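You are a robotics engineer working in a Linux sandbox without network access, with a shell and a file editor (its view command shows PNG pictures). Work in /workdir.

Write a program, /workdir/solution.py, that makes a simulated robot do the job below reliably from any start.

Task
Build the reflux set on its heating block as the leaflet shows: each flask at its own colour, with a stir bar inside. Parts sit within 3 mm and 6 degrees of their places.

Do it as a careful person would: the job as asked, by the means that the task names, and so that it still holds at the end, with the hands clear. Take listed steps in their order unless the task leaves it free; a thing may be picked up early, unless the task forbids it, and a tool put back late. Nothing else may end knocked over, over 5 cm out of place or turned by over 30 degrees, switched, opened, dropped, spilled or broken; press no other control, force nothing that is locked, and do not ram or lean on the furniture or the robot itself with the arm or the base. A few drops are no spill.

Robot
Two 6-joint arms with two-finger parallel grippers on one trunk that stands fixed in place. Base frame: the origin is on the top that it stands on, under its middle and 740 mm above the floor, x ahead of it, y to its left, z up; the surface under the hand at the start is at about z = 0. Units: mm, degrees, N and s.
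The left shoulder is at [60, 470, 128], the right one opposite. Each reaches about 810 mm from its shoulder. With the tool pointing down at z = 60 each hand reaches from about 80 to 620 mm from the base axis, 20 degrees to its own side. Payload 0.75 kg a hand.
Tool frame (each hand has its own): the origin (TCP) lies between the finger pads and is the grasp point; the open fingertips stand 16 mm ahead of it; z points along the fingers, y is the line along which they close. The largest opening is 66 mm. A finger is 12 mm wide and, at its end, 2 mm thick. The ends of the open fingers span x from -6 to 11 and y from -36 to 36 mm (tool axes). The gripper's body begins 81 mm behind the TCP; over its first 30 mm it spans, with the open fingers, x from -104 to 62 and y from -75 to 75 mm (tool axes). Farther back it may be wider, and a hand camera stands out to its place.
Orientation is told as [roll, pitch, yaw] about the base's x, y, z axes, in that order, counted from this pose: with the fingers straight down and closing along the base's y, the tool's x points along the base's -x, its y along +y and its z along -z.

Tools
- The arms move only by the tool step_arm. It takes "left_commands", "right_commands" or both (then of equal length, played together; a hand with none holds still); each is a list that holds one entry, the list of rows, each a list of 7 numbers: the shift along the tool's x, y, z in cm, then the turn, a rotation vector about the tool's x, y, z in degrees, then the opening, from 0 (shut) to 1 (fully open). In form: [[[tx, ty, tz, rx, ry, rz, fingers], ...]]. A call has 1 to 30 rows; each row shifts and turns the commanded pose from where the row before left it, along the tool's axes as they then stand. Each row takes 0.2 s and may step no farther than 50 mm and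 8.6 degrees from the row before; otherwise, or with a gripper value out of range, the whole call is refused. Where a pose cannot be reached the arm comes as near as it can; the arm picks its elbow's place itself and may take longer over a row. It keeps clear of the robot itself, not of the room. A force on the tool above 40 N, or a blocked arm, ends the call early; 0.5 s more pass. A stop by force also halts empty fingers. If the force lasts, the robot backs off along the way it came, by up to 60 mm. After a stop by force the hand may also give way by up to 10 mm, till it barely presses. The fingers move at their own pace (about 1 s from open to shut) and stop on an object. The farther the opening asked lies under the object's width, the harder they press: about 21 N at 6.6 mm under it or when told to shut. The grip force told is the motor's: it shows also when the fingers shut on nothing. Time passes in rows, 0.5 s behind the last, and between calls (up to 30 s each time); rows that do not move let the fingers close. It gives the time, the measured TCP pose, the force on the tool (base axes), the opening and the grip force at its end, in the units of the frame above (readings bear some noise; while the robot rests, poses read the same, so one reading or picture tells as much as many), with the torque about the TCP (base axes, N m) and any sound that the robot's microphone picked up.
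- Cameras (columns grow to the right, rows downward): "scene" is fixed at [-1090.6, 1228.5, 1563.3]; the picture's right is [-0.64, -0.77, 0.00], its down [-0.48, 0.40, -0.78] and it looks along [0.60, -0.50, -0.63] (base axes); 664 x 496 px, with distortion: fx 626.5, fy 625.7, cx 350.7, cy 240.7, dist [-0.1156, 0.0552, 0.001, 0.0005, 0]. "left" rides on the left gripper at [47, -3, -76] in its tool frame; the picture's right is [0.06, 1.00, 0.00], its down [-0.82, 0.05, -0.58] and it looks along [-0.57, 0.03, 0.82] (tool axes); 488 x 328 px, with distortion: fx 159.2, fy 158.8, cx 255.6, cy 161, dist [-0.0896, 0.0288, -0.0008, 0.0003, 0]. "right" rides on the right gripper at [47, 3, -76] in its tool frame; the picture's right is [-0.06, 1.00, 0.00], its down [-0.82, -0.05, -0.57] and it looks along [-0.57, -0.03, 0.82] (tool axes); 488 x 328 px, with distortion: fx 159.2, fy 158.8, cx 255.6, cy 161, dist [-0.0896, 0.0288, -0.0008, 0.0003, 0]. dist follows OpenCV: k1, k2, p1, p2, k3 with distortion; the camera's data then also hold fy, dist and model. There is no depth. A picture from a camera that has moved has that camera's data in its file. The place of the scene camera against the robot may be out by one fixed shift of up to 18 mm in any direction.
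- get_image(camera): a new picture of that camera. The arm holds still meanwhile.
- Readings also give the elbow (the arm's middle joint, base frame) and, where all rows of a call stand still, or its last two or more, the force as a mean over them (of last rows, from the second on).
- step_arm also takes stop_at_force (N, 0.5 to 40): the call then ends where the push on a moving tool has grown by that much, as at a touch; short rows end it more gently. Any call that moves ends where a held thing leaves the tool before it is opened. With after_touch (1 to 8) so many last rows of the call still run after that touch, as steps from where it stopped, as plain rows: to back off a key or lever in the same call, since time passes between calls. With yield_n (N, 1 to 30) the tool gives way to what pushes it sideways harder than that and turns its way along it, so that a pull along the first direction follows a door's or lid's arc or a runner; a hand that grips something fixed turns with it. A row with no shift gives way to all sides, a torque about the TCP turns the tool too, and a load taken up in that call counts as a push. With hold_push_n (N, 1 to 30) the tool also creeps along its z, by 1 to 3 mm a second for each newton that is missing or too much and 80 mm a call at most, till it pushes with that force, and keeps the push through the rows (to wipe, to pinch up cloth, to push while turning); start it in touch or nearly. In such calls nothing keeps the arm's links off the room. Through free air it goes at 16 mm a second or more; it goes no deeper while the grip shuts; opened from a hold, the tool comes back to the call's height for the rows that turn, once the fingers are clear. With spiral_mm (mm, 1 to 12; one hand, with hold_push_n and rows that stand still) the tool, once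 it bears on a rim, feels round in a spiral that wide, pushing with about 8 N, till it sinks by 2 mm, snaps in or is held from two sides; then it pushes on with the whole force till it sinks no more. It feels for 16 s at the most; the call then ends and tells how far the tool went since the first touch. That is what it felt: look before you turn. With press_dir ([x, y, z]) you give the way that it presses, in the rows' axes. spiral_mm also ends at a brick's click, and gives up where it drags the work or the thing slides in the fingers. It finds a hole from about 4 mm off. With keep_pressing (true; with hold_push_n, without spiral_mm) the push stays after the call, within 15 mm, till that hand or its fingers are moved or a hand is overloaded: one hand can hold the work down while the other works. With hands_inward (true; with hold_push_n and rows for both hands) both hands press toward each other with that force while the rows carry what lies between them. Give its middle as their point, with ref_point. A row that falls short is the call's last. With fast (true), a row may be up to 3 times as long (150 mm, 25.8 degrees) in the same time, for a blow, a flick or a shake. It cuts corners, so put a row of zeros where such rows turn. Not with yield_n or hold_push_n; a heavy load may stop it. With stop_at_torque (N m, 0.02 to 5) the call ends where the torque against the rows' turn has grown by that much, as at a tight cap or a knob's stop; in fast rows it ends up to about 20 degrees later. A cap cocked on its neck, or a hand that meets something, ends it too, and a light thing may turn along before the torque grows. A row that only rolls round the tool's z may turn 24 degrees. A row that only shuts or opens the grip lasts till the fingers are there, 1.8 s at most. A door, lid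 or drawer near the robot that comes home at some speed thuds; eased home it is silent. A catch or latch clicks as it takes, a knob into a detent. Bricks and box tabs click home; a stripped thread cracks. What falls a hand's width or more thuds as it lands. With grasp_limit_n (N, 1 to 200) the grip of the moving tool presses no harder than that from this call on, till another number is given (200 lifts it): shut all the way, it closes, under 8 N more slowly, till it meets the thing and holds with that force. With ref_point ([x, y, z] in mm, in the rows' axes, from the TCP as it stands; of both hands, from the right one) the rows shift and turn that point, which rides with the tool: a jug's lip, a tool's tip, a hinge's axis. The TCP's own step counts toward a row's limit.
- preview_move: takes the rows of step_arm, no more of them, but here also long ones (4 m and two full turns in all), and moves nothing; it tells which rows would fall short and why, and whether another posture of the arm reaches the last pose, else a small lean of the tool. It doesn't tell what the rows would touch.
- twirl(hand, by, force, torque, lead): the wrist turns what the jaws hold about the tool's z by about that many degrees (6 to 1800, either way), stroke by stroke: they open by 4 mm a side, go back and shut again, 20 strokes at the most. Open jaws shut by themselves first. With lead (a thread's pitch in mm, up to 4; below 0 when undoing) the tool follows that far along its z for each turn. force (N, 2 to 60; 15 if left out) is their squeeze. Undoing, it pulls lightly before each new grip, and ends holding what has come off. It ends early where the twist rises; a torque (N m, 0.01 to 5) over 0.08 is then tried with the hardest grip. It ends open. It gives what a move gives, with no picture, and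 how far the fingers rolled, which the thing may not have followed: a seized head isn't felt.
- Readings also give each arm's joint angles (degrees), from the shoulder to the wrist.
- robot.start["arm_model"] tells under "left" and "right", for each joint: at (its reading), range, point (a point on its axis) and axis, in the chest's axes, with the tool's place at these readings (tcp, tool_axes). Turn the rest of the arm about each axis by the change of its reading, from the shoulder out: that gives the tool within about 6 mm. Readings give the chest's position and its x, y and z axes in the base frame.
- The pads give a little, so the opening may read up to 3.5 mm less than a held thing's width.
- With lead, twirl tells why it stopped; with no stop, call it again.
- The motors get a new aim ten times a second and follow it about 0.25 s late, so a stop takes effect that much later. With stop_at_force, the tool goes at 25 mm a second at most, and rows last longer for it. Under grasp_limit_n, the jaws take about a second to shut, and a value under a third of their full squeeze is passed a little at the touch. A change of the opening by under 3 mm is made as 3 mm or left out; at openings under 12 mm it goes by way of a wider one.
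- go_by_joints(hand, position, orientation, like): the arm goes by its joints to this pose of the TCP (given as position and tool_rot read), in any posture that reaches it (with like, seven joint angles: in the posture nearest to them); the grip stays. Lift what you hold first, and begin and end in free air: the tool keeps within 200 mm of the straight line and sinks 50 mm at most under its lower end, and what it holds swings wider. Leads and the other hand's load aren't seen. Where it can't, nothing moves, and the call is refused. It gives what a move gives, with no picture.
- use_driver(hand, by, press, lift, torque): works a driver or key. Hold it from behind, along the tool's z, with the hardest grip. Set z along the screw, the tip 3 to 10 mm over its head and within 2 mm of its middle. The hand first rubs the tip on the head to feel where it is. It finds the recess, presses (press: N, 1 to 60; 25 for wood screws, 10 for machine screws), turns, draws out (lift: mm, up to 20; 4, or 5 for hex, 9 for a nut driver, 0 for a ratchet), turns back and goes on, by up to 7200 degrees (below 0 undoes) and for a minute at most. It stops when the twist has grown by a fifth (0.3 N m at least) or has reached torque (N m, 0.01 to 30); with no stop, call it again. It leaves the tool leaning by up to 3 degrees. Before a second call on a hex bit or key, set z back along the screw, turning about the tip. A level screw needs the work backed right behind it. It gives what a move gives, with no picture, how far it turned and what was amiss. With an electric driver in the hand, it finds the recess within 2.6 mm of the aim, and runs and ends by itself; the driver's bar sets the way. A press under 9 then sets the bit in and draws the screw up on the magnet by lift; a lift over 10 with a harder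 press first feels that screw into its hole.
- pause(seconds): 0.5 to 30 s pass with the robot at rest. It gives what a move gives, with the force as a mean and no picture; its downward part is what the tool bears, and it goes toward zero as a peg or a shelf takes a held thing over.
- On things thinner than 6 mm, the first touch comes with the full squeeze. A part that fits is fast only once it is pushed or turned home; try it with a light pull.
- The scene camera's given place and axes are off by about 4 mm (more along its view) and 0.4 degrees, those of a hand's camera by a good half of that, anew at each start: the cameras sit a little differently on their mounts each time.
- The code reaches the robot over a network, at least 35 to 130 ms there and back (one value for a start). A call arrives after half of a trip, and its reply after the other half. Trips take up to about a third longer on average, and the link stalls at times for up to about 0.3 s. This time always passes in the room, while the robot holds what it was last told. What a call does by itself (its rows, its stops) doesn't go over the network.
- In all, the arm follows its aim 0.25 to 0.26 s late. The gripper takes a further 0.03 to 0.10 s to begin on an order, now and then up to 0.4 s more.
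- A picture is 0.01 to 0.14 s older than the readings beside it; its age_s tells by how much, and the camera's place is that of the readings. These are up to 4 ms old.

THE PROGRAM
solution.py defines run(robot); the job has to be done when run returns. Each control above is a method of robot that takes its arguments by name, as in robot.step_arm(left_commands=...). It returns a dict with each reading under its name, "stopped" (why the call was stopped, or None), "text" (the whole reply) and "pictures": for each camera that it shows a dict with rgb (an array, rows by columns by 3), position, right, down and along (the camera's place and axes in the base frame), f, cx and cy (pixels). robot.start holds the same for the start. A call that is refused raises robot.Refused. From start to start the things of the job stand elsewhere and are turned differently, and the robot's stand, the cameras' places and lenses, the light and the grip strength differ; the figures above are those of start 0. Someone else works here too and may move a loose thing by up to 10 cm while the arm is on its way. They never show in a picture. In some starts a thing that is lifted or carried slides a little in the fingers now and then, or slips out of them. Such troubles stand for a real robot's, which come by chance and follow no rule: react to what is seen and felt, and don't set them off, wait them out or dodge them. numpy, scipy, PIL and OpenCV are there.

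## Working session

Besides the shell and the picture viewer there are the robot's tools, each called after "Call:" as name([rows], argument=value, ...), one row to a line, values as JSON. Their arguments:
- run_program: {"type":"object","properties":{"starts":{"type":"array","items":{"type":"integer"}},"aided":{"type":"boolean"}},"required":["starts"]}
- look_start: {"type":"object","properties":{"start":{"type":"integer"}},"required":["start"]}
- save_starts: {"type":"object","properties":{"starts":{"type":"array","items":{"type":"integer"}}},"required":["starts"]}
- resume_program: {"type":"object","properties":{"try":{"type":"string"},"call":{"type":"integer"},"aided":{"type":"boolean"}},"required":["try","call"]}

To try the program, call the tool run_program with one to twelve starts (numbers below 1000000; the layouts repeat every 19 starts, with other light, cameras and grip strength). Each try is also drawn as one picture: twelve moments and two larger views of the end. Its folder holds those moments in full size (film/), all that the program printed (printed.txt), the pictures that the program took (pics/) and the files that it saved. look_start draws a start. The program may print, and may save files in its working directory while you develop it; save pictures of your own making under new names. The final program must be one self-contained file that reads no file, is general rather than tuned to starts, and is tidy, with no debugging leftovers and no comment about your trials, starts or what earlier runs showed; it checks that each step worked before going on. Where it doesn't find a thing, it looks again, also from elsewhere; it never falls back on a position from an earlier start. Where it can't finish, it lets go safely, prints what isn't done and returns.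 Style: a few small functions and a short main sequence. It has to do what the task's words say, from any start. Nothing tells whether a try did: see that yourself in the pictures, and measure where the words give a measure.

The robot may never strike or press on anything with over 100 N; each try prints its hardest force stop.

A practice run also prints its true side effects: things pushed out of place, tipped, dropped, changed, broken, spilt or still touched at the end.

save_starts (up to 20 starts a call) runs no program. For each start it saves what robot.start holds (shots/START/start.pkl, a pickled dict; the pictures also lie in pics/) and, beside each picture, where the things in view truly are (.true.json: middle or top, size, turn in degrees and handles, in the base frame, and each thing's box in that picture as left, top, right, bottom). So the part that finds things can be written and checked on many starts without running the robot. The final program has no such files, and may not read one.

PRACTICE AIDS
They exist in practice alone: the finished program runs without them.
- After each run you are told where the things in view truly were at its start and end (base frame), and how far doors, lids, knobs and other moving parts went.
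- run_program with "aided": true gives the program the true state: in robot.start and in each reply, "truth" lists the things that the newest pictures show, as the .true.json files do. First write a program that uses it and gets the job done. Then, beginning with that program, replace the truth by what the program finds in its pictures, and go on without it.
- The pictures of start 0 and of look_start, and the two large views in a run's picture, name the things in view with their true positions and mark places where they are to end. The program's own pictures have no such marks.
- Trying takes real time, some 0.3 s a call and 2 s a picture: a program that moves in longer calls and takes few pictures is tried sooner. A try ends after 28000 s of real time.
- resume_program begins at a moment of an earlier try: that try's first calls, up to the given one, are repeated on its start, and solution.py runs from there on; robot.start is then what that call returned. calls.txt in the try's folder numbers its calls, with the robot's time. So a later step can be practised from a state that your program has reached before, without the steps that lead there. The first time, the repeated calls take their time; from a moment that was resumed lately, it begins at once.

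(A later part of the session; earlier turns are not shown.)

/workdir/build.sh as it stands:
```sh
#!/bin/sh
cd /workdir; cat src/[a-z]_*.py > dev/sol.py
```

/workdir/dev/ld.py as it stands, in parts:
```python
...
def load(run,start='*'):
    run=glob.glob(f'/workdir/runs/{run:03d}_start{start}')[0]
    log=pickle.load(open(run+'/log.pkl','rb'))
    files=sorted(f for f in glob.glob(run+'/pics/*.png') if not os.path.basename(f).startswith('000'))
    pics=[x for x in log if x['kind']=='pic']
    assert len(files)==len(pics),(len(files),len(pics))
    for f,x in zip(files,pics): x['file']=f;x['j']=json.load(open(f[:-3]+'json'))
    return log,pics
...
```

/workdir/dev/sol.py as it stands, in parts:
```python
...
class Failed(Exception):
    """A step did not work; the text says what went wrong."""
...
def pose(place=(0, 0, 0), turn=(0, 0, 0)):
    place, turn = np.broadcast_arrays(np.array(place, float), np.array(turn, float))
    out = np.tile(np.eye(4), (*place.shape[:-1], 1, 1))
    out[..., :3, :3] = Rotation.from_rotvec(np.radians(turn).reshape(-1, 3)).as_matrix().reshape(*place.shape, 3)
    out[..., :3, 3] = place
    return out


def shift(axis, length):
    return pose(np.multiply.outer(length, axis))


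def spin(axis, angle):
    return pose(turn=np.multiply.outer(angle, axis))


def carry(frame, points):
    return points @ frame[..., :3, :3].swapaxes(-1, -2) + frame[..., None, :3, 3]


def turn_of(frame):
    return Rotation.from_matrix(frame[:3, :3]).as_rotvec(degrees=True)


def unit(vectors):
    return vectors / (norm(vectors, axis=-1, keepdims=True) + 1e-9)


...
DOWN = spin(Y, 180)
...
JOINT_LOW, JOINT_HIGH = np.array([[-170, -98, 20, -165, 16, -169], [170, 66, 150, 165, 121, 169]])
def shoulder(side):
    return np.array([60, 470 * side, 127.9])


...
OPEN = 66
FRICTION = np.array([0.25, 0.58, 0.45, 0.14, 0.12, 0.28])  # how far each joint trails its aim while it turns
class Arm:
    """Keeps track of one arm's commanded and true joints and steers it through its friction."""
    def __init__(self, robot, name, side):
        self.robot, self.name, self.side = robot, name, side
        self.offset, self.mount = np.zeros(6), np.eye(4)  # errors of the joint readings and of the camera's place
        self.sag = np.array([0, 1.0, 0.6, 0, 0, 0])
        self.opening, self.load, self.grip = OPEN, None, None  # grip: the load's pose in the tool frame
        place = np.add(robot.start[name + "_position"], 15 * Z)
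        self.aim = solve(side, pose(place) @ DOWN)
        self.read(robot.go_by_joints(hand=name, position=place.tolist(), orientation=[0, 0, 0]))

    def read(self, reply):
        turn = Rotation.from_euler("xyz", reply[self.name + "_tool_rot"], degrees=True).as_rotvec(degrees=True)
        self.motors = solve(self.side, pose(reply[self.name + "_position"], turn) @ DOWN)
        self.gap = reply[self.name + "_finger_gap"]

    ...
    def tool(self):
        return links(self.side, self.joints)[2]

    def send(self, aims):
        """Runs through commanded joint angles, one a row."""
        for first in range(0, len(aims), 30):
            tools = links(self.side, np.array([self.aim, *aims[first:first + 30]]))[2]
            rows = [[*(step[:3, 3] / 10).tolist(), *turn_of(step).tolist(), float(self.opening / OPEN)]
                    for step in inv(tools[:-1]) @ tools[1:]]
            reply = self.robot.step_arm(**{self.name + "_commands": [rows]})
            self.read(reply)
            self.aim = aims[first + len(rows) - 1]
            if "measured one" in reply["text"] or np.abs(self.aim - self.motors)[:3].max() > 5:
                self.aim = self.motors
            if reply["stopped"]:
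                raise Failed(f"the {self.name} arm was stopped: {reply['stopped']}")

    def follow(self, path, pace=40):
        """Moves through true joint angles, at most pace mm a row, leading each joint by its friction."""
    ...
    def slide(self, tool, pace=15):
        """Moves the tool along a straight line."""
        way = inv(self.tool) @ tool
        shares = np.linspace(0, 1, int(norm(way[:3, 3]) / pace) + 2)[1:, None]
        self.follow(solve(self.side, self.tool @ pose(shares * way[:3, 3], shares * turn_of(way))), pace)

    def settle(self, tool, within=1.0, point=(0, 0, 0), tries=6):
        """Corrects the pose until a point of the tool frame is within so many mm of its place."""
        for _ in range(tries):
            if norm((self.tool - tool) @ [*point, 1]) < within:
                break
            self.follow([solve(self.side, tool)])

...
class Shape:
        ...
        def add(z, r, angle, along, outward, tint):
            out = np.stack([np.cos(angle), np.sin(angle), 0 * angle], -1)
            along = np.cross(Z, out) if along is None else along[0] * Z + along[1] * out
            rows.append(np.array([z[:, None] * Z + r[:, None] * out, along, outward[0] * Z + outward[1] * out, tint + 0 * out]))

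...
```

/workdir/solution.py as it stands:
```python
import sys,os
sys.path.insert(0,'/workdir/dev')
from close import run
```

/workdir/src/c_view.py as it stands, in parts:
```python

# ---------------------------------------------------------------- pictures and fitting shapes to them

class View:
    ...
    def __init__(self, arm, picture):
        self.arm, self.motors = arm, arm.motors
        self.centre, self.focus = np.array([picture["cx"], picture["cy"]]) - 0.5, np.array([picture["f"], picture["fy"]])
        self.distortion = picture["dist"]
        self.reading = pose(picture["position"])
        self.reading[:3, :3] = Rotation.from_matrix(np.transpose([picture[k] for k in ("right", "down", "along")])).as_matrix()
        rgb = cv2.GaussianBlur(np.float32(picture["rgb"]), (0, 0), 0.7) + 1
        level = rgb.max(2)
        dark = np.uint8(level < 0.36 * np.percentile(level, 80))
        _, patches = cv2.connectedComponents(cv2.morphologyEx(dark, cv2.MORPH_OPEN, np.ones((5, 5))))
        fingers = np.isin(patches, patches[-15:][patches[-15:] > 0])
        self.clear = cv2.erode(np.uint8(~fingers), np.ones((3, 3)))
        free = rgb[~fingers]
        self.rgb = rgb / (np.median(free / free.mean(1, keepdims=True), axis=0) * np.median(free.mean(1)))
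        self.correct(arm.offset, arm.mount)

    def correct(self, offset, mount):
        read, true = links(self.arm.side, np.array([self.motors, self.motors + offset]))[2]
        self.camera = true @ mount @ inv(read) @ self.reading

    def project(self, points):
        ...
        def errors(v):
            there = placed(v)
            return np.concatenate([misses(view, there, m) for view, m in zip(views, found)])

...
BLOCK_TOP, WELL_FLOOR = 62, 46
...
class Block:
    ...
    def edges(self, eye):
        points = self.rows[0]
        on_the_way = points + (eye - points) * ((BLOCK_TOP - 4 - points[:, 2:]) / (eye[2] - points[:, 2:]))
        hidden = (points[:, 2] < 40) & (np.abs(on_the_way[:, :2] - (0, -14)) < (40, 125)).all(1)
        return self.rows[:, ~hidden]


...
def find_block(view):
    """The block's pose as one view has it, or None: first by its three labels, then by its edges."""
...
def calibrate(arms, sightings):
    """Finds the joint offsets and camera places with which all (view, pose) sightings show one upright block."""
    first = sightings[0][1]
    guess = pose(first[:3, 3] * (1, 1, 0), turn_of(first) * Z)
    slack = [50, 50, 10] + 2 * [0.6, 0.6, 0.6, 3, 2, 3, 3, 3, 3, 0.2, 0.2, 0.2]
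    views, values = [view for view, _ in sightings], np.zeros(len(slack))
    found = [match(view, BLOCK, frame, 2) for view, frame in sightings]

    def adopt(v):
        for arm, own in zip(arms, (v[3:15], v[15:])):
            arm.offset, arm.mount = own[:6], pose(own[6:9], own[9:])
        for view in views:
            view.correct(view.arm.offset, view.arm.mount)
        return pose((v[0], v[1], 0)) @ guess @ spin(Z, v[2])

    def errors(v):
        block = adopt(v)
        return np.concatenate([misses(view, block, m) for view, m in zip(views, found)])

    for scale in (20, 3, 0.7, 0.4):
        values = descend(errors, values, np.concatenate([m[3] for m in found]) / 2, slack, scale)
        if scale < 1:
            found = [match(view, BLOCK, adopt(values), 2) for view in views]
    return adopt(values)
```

View /workdir/v/a.png

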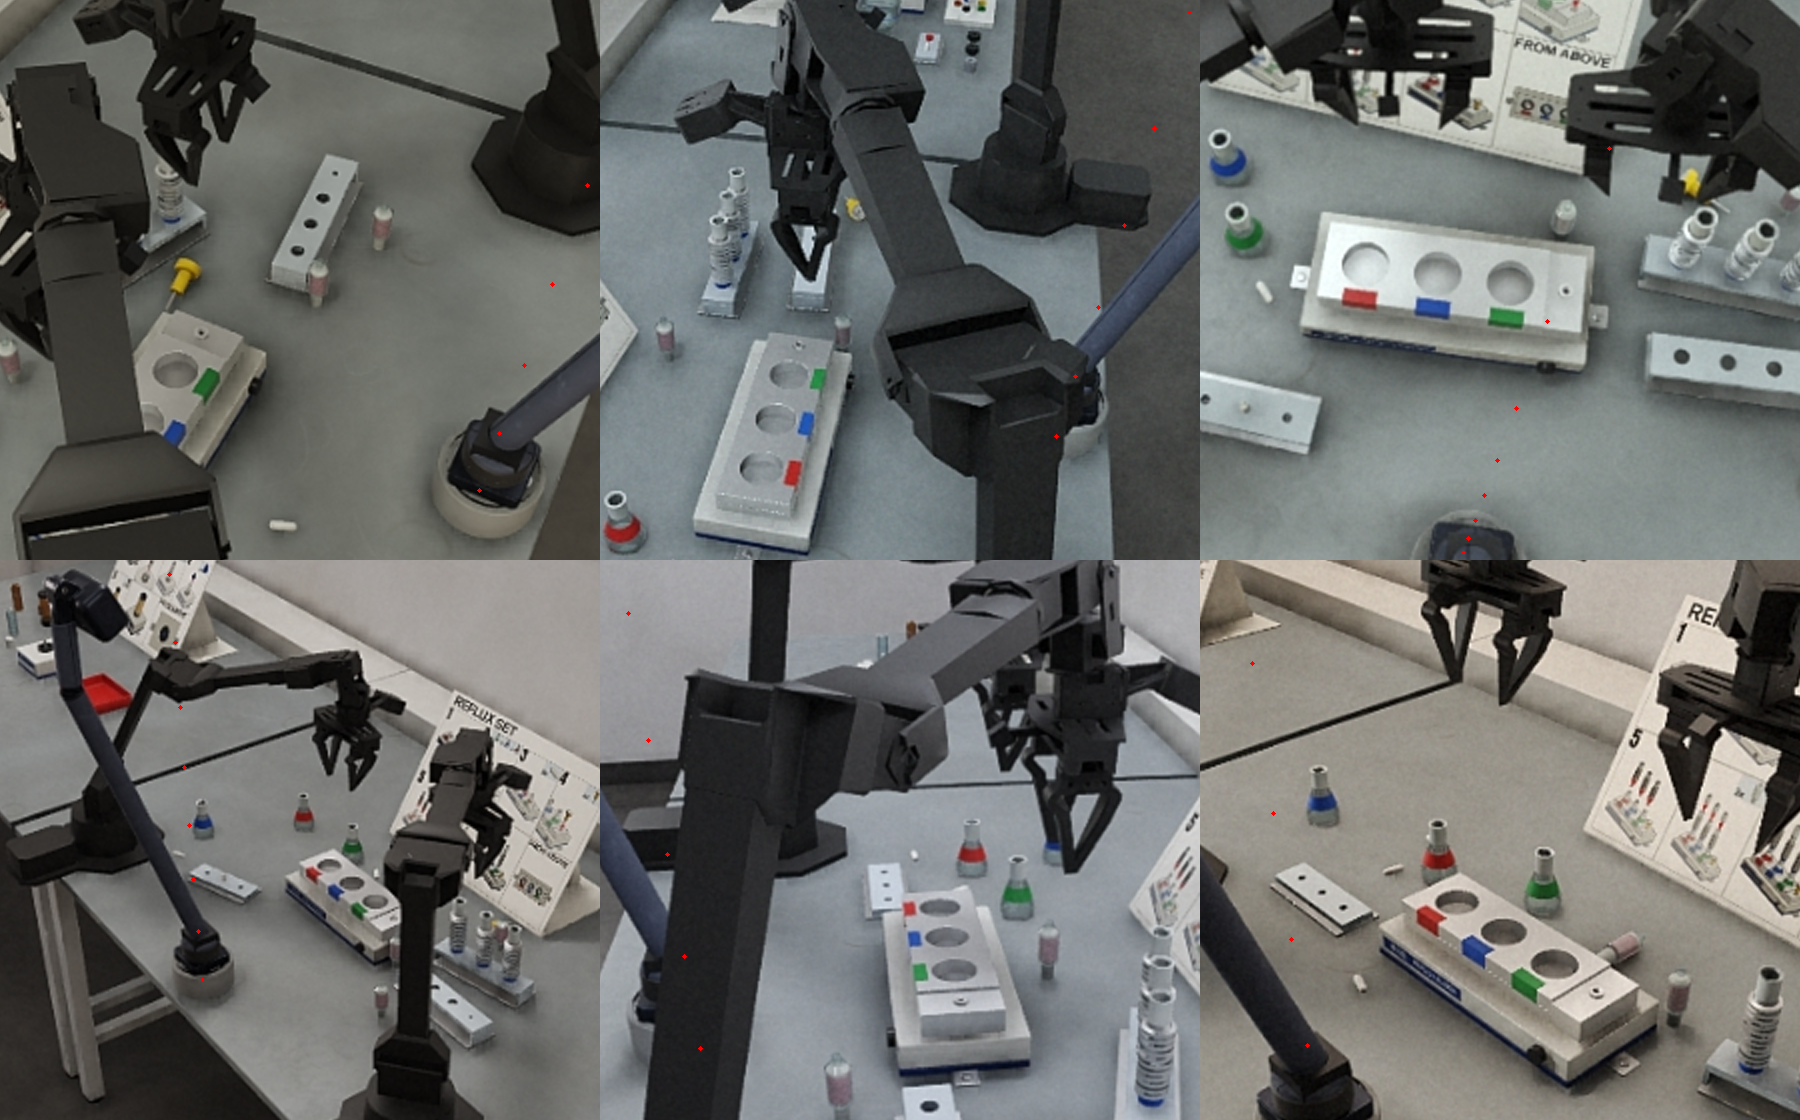

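```bash
cd /workdir/src; python3 - <<'E'
s=open('b_arm.py').read()
s=s.replace("""        self.offset, self.mount = np.zeros(6), np.eye(4)  # errors of the joint readings and of the camera's place
""","""        self.adopt(np.zeros(len(ARM_ERRORS)))
""")
s=s.replace("""    def read(self, reply):""",'''    def adopt(self, errors):
        """Takes on the errors of the joint readings, of the camera's place and of the arm's own place."""
        self.offset, self.mount = errors[:6], pose(errors[6:9], errors[9:12])
        self.base = pose(shoulder(self.side) + errors[12:15], (*errors[15:], 0)) @ pose(-shoulder(self.side))

    def links(self, joints):
        return [self.base @ link for link in links(self.side, joints)]

    def solve(self, tool):
        return solve(self.side, inv(self.base) @ tool)

    def read(self, reply):''')
s=s.replace("return links(self.side, self.joints)[2]","return self.links(self.joints)[2]")
s=s.replace("self.follow(solve(self.side, self.tool @","self.follow(self.solve(self.tool @").replace("[solve(self.side, tool)]","[self.solve(tool)]")
s=s.replace("""turns

""","""turns
ARM_ERRORS = [0.5, 0.5, 0.5, 3, 2, 3] + [3, 3, 3, 0.15, 0.15, 0.15] + [5, 5, 1.5, 0.3, 0.3]  # usual sizes, see Arm.adopt

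""",1)
open('b_arm.py','w').write(s)
s=open('c_view.py').read()
s=s.replace("""        self.correct(arm.offset, arm.mount)

    def correct(self, offset, mount):
        read, true = links(self.arm.side, np.array([self.motors, self.motors + offset]))[2]
        self.camera = true @ mount @ inv(read) @ self.reading
""","""        self.correct()

    def correct(self):
        self.tool = self.arm.links(self.motors + self.arm.offset)[2]
        self.camera = self.tool @ self.arm.mount @ self.on_tool
""")
s=s.replace("""        self.reading = pose(picture["position"])
        self.reading[:3, :3] = Rotation.from_matrix(np.transpose([picture[k] for k in ("right", "down", "along")])).as_matrix()
""","""        axes = Rotation.from_matrix(np.transpose([picture[name] for name in ("right", "down", "along")]))
        self.on_tool = inv(links(arm.side, arm.motors)[2]) @ pose(picture["position"], axes.as_rotvec(degrees=True))
""")
s=s.replace("2 * [0.6, 0.6, 0.6, 3, 2, 3, 3, 3, 3, 0.2, 0.2, 0.2]","2 * ARM_ERRORS")
s=s.replace("""        for arm, own in zip(arms, (v[3:15], v[15:])):
            arm.offset, arm.mount = own[:6], pose(own[6:9], own[9:])
        for view in views:
            view.correct(view.arm.offset, view.arm.mount)
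""","""        for arm, own in zip(arms, np.split(v[3:], 2)):
            arm.adopt(own)
        for view in views:
            view.correct()
""")
open('c_view.py','w').write(s)
E
cat > e_plan.py <<'E'


# ---------------------------------------------------------------- keeping clear of things

def box(frame, low, high):
    """A solid: the way into its own frame, its half sizes and the radius of its upright edges."""
    return inv(frame @ pose(np.add(low, high) / 2)), np.subtract(high, low) / 2, 0


def drum(frame, low, high, radius):
    return inv(frame @ shift(Z, (low + high) / 2)), np.array([0, 0, (high - low) / 2]), radius


def distance(solids, points):
    """How far points are outside the nearest solid, up to 150 mm."""
    flat = np.float32(points).reshape(-1, 3)
    nearest = np.full(len(flat), 150, np.float32)
    for inward, half, radius in solids:
        x, y, z = np.abs(np.float32(inward[:3, :3]) @ flat.T + np.float32(inward[:3, 3:])) - np.float32(half)[:, None]
        around = np.sqrt(x.clip(0) ** 2 + y.clip(0) ** 2) + np.maximum(x, y).clip(None, 0) - radius
        nearest = np.minimum(nearest, np.sqrt(around.clip(0) ** 2 + z.clip(0) ** 2) + np.maximum(around, z).clip(None, 0))
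    return nearest.reshape(np.shape(points)[:-1])


def hand_balls(opening):
    """The gripper as balls (x, y, z, radius) in the tool frame."""
    slices = [(14.5, -4.5, 9.5, 1.5), (8, -6, 10, 3), (0, -8, 10, 5), (-10, -11, 12, 7), (-22, -14, 14, 10),
              (-40, -19, 19, 14), (-62, -10, 10, 15)]
    fingers = [(x, side * (opening / 2 + r), z, r) for z, low, high, r in slices for x in np.linspace(low, high, 3)
               for side in (1, -1)]
    rail = [(x, y, -87, 17) for x in (-10, 10) for y in range(-66, 67, 22)]
    body = [(-6, 0, z, 42) for z in (-125, -160, -200)]
    return np.array(fingers + rail + body + [(-55, 0, -118, 30), (-85, 0, -118, 30), (53, 0, -83, 14), (38, 0, -100, 18)])


ROBOT = [drum(np.eye(4), 0, 55, 62), drum(np.eye(4), 0, 125, 50), drum(pose(100 * Z, -22 * Y), 0, 700, 35),
         *(drum(pose(shoulder(side) * (1, 1, 0)), 0, high, r) for side in (1, -1) for high, r in ((25, 110), (190, 70)))]
FOREARM_BALLS = np.array([(x, 0, 0, 40) for x in range(40, 301, 43)])


def arm_balls(arm, joints, opening):
    """Centres and radii of balls that cover the forearm, the hand and its load."""
    _, fore, tool = arm.links(joints)
    hand = hand_balls(opening)
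    if arm.load:
        balls = arm.load.kind.balls
        hand = np.r_[hand, np.c_[carry(arm.grip, balls[:, :3]), balls[:, 3]]]
    centres = np.concatenate([carry(tool, hand[:, :3]), carry(fore, FOREARM_BALLS[:, :3])], -2)
    return centres, np.r_[hand[:, 3], FOREARM_BALLS[:, 3]]


def room(arm, joints, solids, opening=None, floor=0):
    """The gap between the arm and the solids or the floor in each posture; -99 beyond the joints' ranges."""
    gaps = np.full(joints.shape[:-1], -99.0)
    valid = ((joints > JOINT_LOW - 3) & (joints < JOINT_HIGH + 3)).all(-1)
    if valid.any():
        centres, radii = arm_balls(arm, joints[valid], arm.gap if opening is None else opening)
        gaps[valid] = (np.minimum(distance(solids, centres), centres[..., 2] - floor) - radii).min(-1)
    return gaps


def strain(joints):
    """A cost that grows as joints near the ends of their ranges."""
    margin = np.minimum(joints - JOINT_LOW, JOINT_HIGH - joints)
    return ((1 - margin / 15).clip(0) ** 2).sum(-1) + 99 * (margin < 0).any(-1)


def effort(start, goal):
    return norm((goal - start) * (1, 1, 0.8, 0.5, 0.5, 0.35), axis=-1)


def travel(arm, goal, solids):
    """Goes to the joint angles by the shortest way that keeps well clear, straight or over raised waypoints."""
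    def ways_out(joints):
        tool = arm.links(joints)[2]
        inward = unit((shoulder(arm.side) - tool[:3, 3]) * (1, 1, 0))
        outs = arm.solve(np.array([pose(up * Z + pull * inward) @ tool @ shift(Z, -back) for up, pull, back in
                                   ((40, 0, 0), (90, 0, 0), (30, 0, 50), (100, 40, 60), (170, 30, 0), (220, 100, 0))]))
        return [[]] + [[out] for out in outs if strain(out) < 50]

    def roughness(a, b):
        key = (*a, *b)
        if key not in known:
            way = np.linspace(a, b, int(effort(a, b) / 1.2) + 3)
            away = np.array([effort(start, way), effort(way, goal)])
            wanted = np.minimum(25, (ends[:, None] + 1.2 * away).min(0))
            gaps = room(arm, way, solids)
            known[key] = 1e4 * (gaps < np.minimum(wanted, 10) - 4).any() + 6 * (wanted - gaps).clip(0).max()
        return known[key]

    start, known, best = arm.joints, {}, (1e4, None)
    ends = room(arm, np.array([start, goal]), solids)
    paths = [np.array([start, *first, *between, *last, goal])
             for first, between, last in product(ways_out(start), ([], [parking(arm)]), ways_out(goal))]
    for length, path in sorted(((effort(p[:-1], p[1:]).sum(), p) for p in paths), key=lambda pair: pair[0]):
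        if length < best[0]:
            best = min(best, (length + sum(map(roughness, path, path[1:])), path), key=lambda pair: pair[0])
    if best[1] is None:
        raise Failed(f"the {arm.name} arm has no clear way")
    for corner in best[1][1:]:
        arm.follow([corner])


def leaning(heading, lean):
    """The fingers point down and lean toward the heading, with the camera on their underside."""
    return spin(Z, heading) @ spin(Y, -lean) @ DOWN


def parking(arm):
    return arm.solve(pose((280, 470 * arm.side, 260)) @ leaning(0, 20))


def combinations(*axes):
    return np.array(list(product(*axes)), float).T


def viewpoint(arm, point, solids, earlier=(), ranges=(50, 85, 130), leans=(0, 18, 36)):
    """Joint angles for a near, clear look at a point, from a direction unlike those of the earlier views."""
    heading, lean, away = combinations(range(0, 360, 15), leans, ranges)
    tools = pose(point) @ leaning(heading, lean) @ pose(np.outer(away + 76, (0.2, 0, -1)) + (-47, 0, 76))
    joints, eyes = arm.solve(tools), carry(tools, np.array([[47, 0, -76]]))[:, 0]
    sights = unit(eyes - point)
    cost = effort(arm.joints, joints) / 60 + strain(joints) + (away - ranges[0]) / 70
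    cost += 2 * (distance(solids, point + sights[:, None] * np.arange(35, 130, 10)[:, None]).min(1) < 4)
    for view in earlier:
        apart = np.degrees(np.arccos((sights @ unit(view.camera[:3, 3] - point)).clip(-1, 1)))
        cost += 4 * (1 - apart / 45).clip(0) ** 2
    gaps = room(arm, joints, solids)
    cost += (25 - gaps).clip(0) / 10 + 99 * (gaps < 14)
    if cost.min() > 50:
        raise Failed(f"the {arm.name} hand cannot look there")
    return joints[cost.argmin()]
E
cat > g_job.py <<'E'


# ---------------------------------------------------------------- the table

UNSEEN = [box(np.eye(4), (-150, -600, 0), (700, 600, 135)), box(np.eye(4), (480, -600, 0), (700, 600, 280))]


class Bench:
    """What is known of the table and the things on it."""

    def __init__(self, robot):
        self.arms = [Arm(robot, "left", 1), Arm(robot, "right", -1)]
        self.block, self.fixtures, self.parts = None, UNSEEN, []

    def solids(self, arm, without=()):
        other = next(a for a in self.arms if a is not arm)
        centres, radii = arm_balls(other, other.joints, OPEN)
        bulk = [drum(pose(c), -r - 15, r + 15, r + 40) for c, r in zip(centres[::-2], radii[::-2]) if r > 25]
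        bulk.append(drum(other.tool, -100, 20, 85))
        return ROBOT + bulk + self.fixtures + [s for part in self.parts if part not in (arm.load, *without) for s in part.solids()]

    def go(self, arm, joints):
        travel(arm, joints, self.solids(arm))

    def use(self, arm):
        """Parks the other arm."""
        for other in self.arms:
            if other is not arm and effort(other.joints, parking(other)) > 5:
                self.go(other, parking(other))

    def peer(self, arm, point, earlier=(), **options):
        self.go(arm, viewpoint(arm, point, self.solids(arm), earlier, **options))
        arm.fingers(arm.opening, 1)
        return arm.look()


def sight_block(bench, arm):
    """Views of the block from many sides, with its pose in each, and all views that were taken."""
    views, sightings = [], []
    for x, y in product((270, 170, 370), (50, -70, 170)):
        views.append(bench.peer(arm, np.array([x, y, BLOCK_TOP]), ranges=(160, 200), leans=(0, 15)))
        frame = find_block(views[-1])
        if frame is not None:
            break
    else:
        raise Failed("the block was not found")
    sightings.append((views[-1], frame))
    for k in range(16):
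        point = carry(frame, np.array([[0, (-40, 30)[k % 2], BLOCK_TOP]]))[0]
        views.append(bench.peer(arm, point, views, ranges=(120, 150, 190), leans=(-20, 0, 20, 35, 50)))
        seen = find_block(views[-1])
        if seen is not None:
            sightings.append((views[-1], seen))
        if len(sightings) == 9:
            return sightings, views
    raise Failed(f"the {arm.name} camera does not see the block well")


def survey(bench, arm):
    """Views of the arm's half of the table."""
    views = []
    for x, y in ((430, 60), (440, 260), (380, 450), (260, 300), (190, 100), (40, 240)):
        point, pair = np.array([x, y * arm.side, 20]), []
        for _ in range(2):
            pair.append(bench.peer(arm, point, pair, ranges=(170, 210, 250), leans=(0, 15, 30)))
        views += pair
    return views
E
cd ..; ./build.sh; cat > dev/rec.py <<'E'
"dev recorder: logs views/moves for offline study"
import pickle,time,numpy as np,sol
np.set_printoptions(precision=2,suppress=True,linewidth=190)
LOG=dict(views=[],moves=[],notes=[])
class Rec:
    def __init__(s,robot): s.r=robot;s.start=robot.start;s.Refused=robot.Refused;s.t=0;s.n=0;s.truth=robot.start.get('truth')
    def __getattr__(s,k):
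        f=getattr(s.r,k)
        def g(**kw):
            r=f(**kw);s.n+=1;s.t=r.get('t',s.t);s.last=r
            if r.get('truth'): s.truth=r['truth']
            if k!='get_image' and (r['stopped'] or 'short' in r['text'].split('truth')[0]): print('!!',s.t,r['stopped'],[l for l in r['text'].split('\n') if 'short' in l and 'truth' not in l and 'stir' not in l][:2])
            return r
        return g
_look=sol.Arm.look
def look(a):
    v=_look(a);v.n=len(LOG['views']);p=a.robot.last['pictures'][a.name]
    LOG['views'].append(dict(h=a.name,motors=a.motors,gap=a.gap,t=a.robot.t,call=a.robot.n,truth=a.robot.last.get('truth'),j={k:x for k,x in p.items() if k!='rgb'},load=a.load and a.load.kind.name,grip=a.grip))
    return v
sol.Arm.look=look
_send=sol.Arm.send
def send(a,aims):
    try: _send(a,aims)
    finally: LOG['moves'].append((a.name,a.robot.t,len(aims),a.aim,a.motors,a.sag.copy(),a.robot.last.get(a.name+'_wrist_force'),a.gap))
sol.Arm.send=send
_adopt=sol.Arm.adopt
def adopt(a,e): _adopt(a,e);LOG['cal_'+a.name]=e.copy()
sol.Arm.adopt=adopt
def note(*a): LOG['notes'].append(a)
def save(): pickle.dump(LOG,open('log.pkl','wb'))
E
cat > dev/x1.py <<'E'
from rec import *
from sol import *
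def run(robot):
    robot=Rec(robot)
    try:
        b=Bench(robot);S=[]
        for arm in b.arms:
            b.use(arm);s,v=sight_block(b,arm);S+=s;t=robot.t;v2=survey(b,arm);print(arm.name,len(v),t,robot.t)
        LOG['block']=B=calibrate(b.arms,S);print(B[:2,3],turn_of(B));print(LOG['cal_left']);print(LOG['cal_right']);print(time.process_time())
    finally: save()
E
printf "import sys\nsys.path.insert(0,'/workdir/dev')\nfrom x1 import run\n" > solution.py
cat > dev/fake.py <<'E'
"kinematic stand-in for planning tests"
from sol import *
import sol,pickle
class Fake:
    class Refused(Exception): pass
    def __init__(s): s.start=pickle.load(open('/workdir/shots/3/start.pkl','rb'));s.T={};s.t=0;s.g={'left':66,'right':66}
    def reply(s):
        r={'text':'','stopped':None,'t':s.t}
        for h,T in s.T.items(): r[h+'_position']=T[:3,3];r[h+'_tool_rot']=Rotation.from_matrix((T@DOWN)[:3,:3]).as_euler('xyz',degrees=True);r[h+'_finger_gap']=s.g[h]
        return r
    def go_by_joints(s,hand,position,orientation): s.T[hand]=pose(position)@DOWN;return s.reply()
    def step_arm(s,**k):
        for h in s.T:
            for r in k.get(h+'_commands',[[]])[0]:
                assert norm(r[:3])<5 and norm(r[3:6])<8.6,r
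                s.T[h]=s.T[h]@pose(np.array(r[:3])*10,r[3:6]);s.t+=.2;s.g[h]=r[6]*66
        s.t+=.5;return s.reply()
    def get_image(s,camera):
        T=s.T[camera]@pose((47,0,-76),(-27.5,-27.5,87));p=dict(s.start['pictures'][camera]);p.update(position=T[:3,3],right=T[:3,0],down=T[:3,1],along=T[:3,2])
        return {'pictures':{camera:p}}
E
cd dev; cat > t.py <<'E'
from fake import *
import time
np.set_printoptions(precision=2,suppress=True,linewidth=190)
sol.FRICTION[:]=0
sol.find_block=lambda v:pose((300,100,0))
r=Fake();b=Bench(r)
for a in b.arms: a.sag*=0
t=time.time()
for a in b.arms[:2]:
    b.use(a);V=sight_block(b,a)[1]+survey(b,a)
    for v in V[:99 if a.side>0 else 9]: print(v.camera[:3,3].round(),v.tool[:3,2],v.motors.round())
    print(r.t,time.time()-t)
E
python3 t.py
```

```text
[224.  62. 298.] [ 0. -0. -1.] [63. 23. 59.  0. 98. 48.]
[352. 150. 233.] [-0.17 -0.3  -0.94] [ 48.  15.  82.  19.  77. -76.]
[248. 220. 233.] [ 0.17 -0.3  -0.94] [ 53.  -7. 110.   3.  57.  -8.]
[139. 103. 221.] [ 0.55 -0.15 -0.82] [ 82.   2. 102. -36.  65.  80.]
[300.  26. 233.] [-0.    0.34 -0.94] [ 61.  30.  58. -10. 109. 150.]
[156. -23. 221.] [ 0.5   0.29 -0.82] [ 82.  33.  56. -33. 103. 108.]
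[383. 274. 221.] [-0.29 -0.5  -0.82] [  26.    5.   99.   35.   81. -101.]
[404.  60. 233.] [-0.34  0.   -0.94] [  50.   39.   42.   16.  111. -126.]
[300. 368. 192.] [-0.   -0.77 -0.64] [   9.  -17.  131.   55.   68. -104.]
[351. 139. 245.] [ 0.18 -0.18 -0.97] [49. 19. 74. -1. 72.  4.]
[334.   4. 245.] [ 0.22  0.13 -0.97] [ 58.  43.  33. -15. 103.  85.]
[344.  93. 239.] [ 0.25  0.43 -0.87] [ 55.  25.  66. -27. 101. 113.]
[333. 289. 245.] [ 0.25 -0.07 -0.97] [ 33.  -3. 103.  -5.  65.  19.]
[301. 371. 245.] [ 0.18  0.18 -0.97] [ 20. -17. 117. -14.  73.  68.]
[423. 425. 266.] [ 0.  0. -1.] [  4.  -6. 105.  -0.  82. 154.]
[273. 252. 266.] [-0.  0. -1.] [ 41. -17. 116.   0.  82. 146.]
[153. 329. 245.] [ 0.25 -0.07 -0.97] [ 54. -34. 131. -10.  72.  41.]
[134. 196. 245.] [ 0.13 -0.22 -0.97] [ 74. -11. 112.  -4.  64.  15.]
[286. 156. 245.] [-0.22 -0.13 -0.97] [ 56.   6.  93.  15.  83. -96.]
[136. 184. 245.] [-0.22  0.13 -0.97] [  77.  -13.  114.   11.   89. -134.]
[ 96. 336. 245.] [-0.13 -0.22 -0.97] [ 79. -41. 134.  10.  75. -43.]
86.30000000000047 1.3043663501739502
[242. -53. 278.] [ 0.07  0.25 -0.97] [67. 22. 63.  2. 80. -8.]
[383. -84. 221.] [-0.29  0.5  -0.82] [ 46.  28.  65.  34.  78. -78.]
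[279. 109. 260.] [ 0.24  0.24 -0.94] [  73.   42.   39.   -9.   82. -152.]
[133.  60. 221.] [ 0.57  0.   -0.82] [ 86.  38.  48. -35.  91.  84.]
[132. -38. 192.] [ 0.54  0.54 -0.64] [ 86.   9. 102. -52.  40.  74.]
[ 238. -170.  192.] [ 0.2   0.74 -0.64] [ 56.  -8. 123.  42.  22. -52.]
[383. -14. 221.] [-0.29  0.5  -0.82] [ 52.  43.  38.  32.  85. -67.]
[266.  51. 290.] [ 0.33  0.09 -0.94] [  76.   34.   47.  -17.   89. -120.]
[139.  87. 221.] [ 0.55  0.15 -0.82] [ 85.  45.  35. -33.  87.  68.]
179.49999999999886 2.5717575550079346
```

Call:
run_program(starts=[3,12], aided=true)

```text
start 3: the program ran to its end; ended at 211 s after 167 calls; force stops 0; side effects: none; picture: runs/008_start3/film.png
truly, at the start (base frame, mm): red-banded flask middle [451.0, 269.0, 34.0], turned -56.0 degrees; short stir bar middle [137.0, 324.0, 4.0], turned -168.0 degrees; air condenser middle [419.0, -150.0, 70.0], turned -121.0 degrees; guard tube middle [352.0, -327.0, 34.0], turned -28.0 degrees; blue-banded flask middle [375.0, 370.0, 34.0], turned -124.0 degrees; short stir bar middle [388.0, 234.0, 4.0], turned -89.0 degrees; air condenser middle [390.0, -197.0, 70.0], turned -121.0 degrees; guard tube middle [240.0, -306.0, 34.0], turned 110.0 degrees; green-banded flask middle [372.0, 300.0, 34.0], turned -74.0 degrees; short stir bar middle [202.0, 231.0, 4.0], turned 25.0 degrees; air condenser middle [362.0, -244.0, 70.0], turned -121.0 degrees; guard tube middle [439.0, -36.0, 34.0], turned 134.0 degrees; dial thermometer middle [198.0, -103.0, 9.0], turned -85.0 degrees; guard tube stand middle [268.0, -190.0, 17.0], turned -90.0 degrees; condenser stand middle [390.0, -197.0, 15.0], turned -121.0 degrees; stir bar stand middle [258.0, 350.0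, 7.0], turned -90.0 degrees
truly, at the end (base frame, mm): red-banded flask middle [451.0, 269.0, 34.0], turned -56.0 degrees; air condenser middle [419.0, -150.0, 70.0], turned -121.0 degrees; guard tube middle [352.0, -327.0, 34.0], turned -28.0 degrees; blue-banded flask middle [375.0, 370.0, 34.0], turned -124.0 degrees; air condenser middle [390.0, -197.0, 70.0], turned -121.0 degrees; guard tube middle [240.0, -306.0, 34.0], turned 110.0 degrees; short stir bar middle [202.0, 231.0, 4.0], turned 25.0 degrees; air condenser middle [362.0, -244.0, 70.0], turned -121.0 degrees; guard tube middle [439.0, -36.0, 34.0], turned 134.0 degrees; dial thermometer middle [198.0, -103.0, 9.0], turned -85.0 degrees; guard tube stand middle [268.0, -190.0, 17.0], turned -90.0 degrees; stir bar stand middle [258.0, 350.0, 7.0], turned -90.0 degrees; condenser stand middle [390.0, -197.0, 15.0], turned -121.0 degrees
left 12 50.5 98.9
right 11 164.7 210.8
[309.04 106.83] [ 0.    0.   -0.63]
[-0.07  0.6  -0.16  2.62 -1.04  0.17  0.85 -1.01  0.45  0.05 -0.05 -0.    0.58  0.89 -0.56  0.02 -0.49]
[ 0.03  0.15 -0.33 -2.1   1.88  1.59  0.09 -1.02 -1.36 -0.07  0.13  0.   -0.47 -0.73 -0.34 -0.22  0.09]
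8.51997556

start 12: the program ran to its end; ended at 192 s after 155 calls; force stops 0; side effects: none; picture: runs/008_start12/film.png
truly, at the start (base frame, mm): red-banded flask middle [347.0, 339.0, 34.0], turned -96.0 degrees; short stir bar middle [402.0, 435.0, 4.0], turned 117.0 degrees; air condenser middle [393.0, -112.0, 70.0], turned -94.0 degrees; guard tube middle [426.0, -39.0, 34.0], turned -98.0 degrees; blue-banded flask middle [308.0, 513.0, 34.0], turned -42.0 degrees; short stir bar middle [114.0, 305.0, 4.0], turned 50.0 degrees; air condenser middle [389.0, -167.0, 70.0], turned -94.0 degrees; guard tube middle [315.0, -193.0, 34.0], turned 25.0 degrees; green-banded flask middle [426.0, 206.0, 34.0], turned -25.0 degrees; short stir bar middle [99.0, 207.0, 4.0], turned 42.0 degrees; air condenser middle [385.0, -222.0, 70.0], turned -94.0 degrees; guard tube middle [461.0, -144.0, 34.0], turned -62.0 degrees; dial thermometer middle [212.0, -291.0, 39.0], turned 164.0 degrees; condenser stand middle [389.0, -167.0, 15.0], turned -94.0 degrees; guard tube stand middle [163.0, -207.0, 17.0], turned -62.0 degrees; stir bar stand middle [258.0, 350.0, 7.0], turned -90.0 degrees
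truly, at the end (base frame, mm): red-banded flask middle [347.0, 339.0, 34.0], turned -96.0 degrees; short stir bar middle [402.0, 435.0, 4.0], turned 117.0 degrees; air condenser middle [393.0, -112.0, 70.0], turned -94.0 degrees; guard tube middle [426.0, -39.0, 34.0], turned -98.0 degrees; blue-banded flask middle [308.0, 513.0, 34.0], turned -42.0 degrees; short stir bar middle [114.0, 305.0, 4.0], turned 50.0 degrees; air condenser middle [389.0, -167.0, 70.0], turned -94.0 degrees; guard tube middle [315.0, -193.0, 34.0], turned 25.0 degrees; green-banded flask middle [426.0, 206.0, 34.0], turned -25.0 degrees; short stir bar middle [99.0, 207.0, 4.0], turned 42.0 degrees; air condenser middle [385.0, -222.0, 70.0], turned -94.0 degrees; guard tube middle [461.0, -144.0, 34.0], turned -62.0 degrees; dial thermometer middle [212.0, -291.0, 39.0], turned 164.0 degrees; guard tube stand middle [163.0, -207.0, 17.0], turned -62.0 degrees; stir bar stand middle [258.0, 350.0, 7.0], turned -90.0 degrees; condenser stand middle [389.0, -167.0, 15.0], turned -94.0 degrees
left 10 44.2 91.5
right 10 143.4 191.5
[312.23 111.28] [ 0.    0.   -0.03]
[ 0.22  0.06 -0.15 -0.45 -0.95  1.83  3.19  1.44 -3.15 -0.05  0.13 -0.    0.17  0.28 -0.3   0.34 -0.13]
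[ 0.25 -0.2  -0.27 -0.49 -1.37  4.21 -1.06  1.85  0.58  0.04  0.06  0.01 -0.17 -0.25 -0.81 -0.01  0.28]
8.249121286
```

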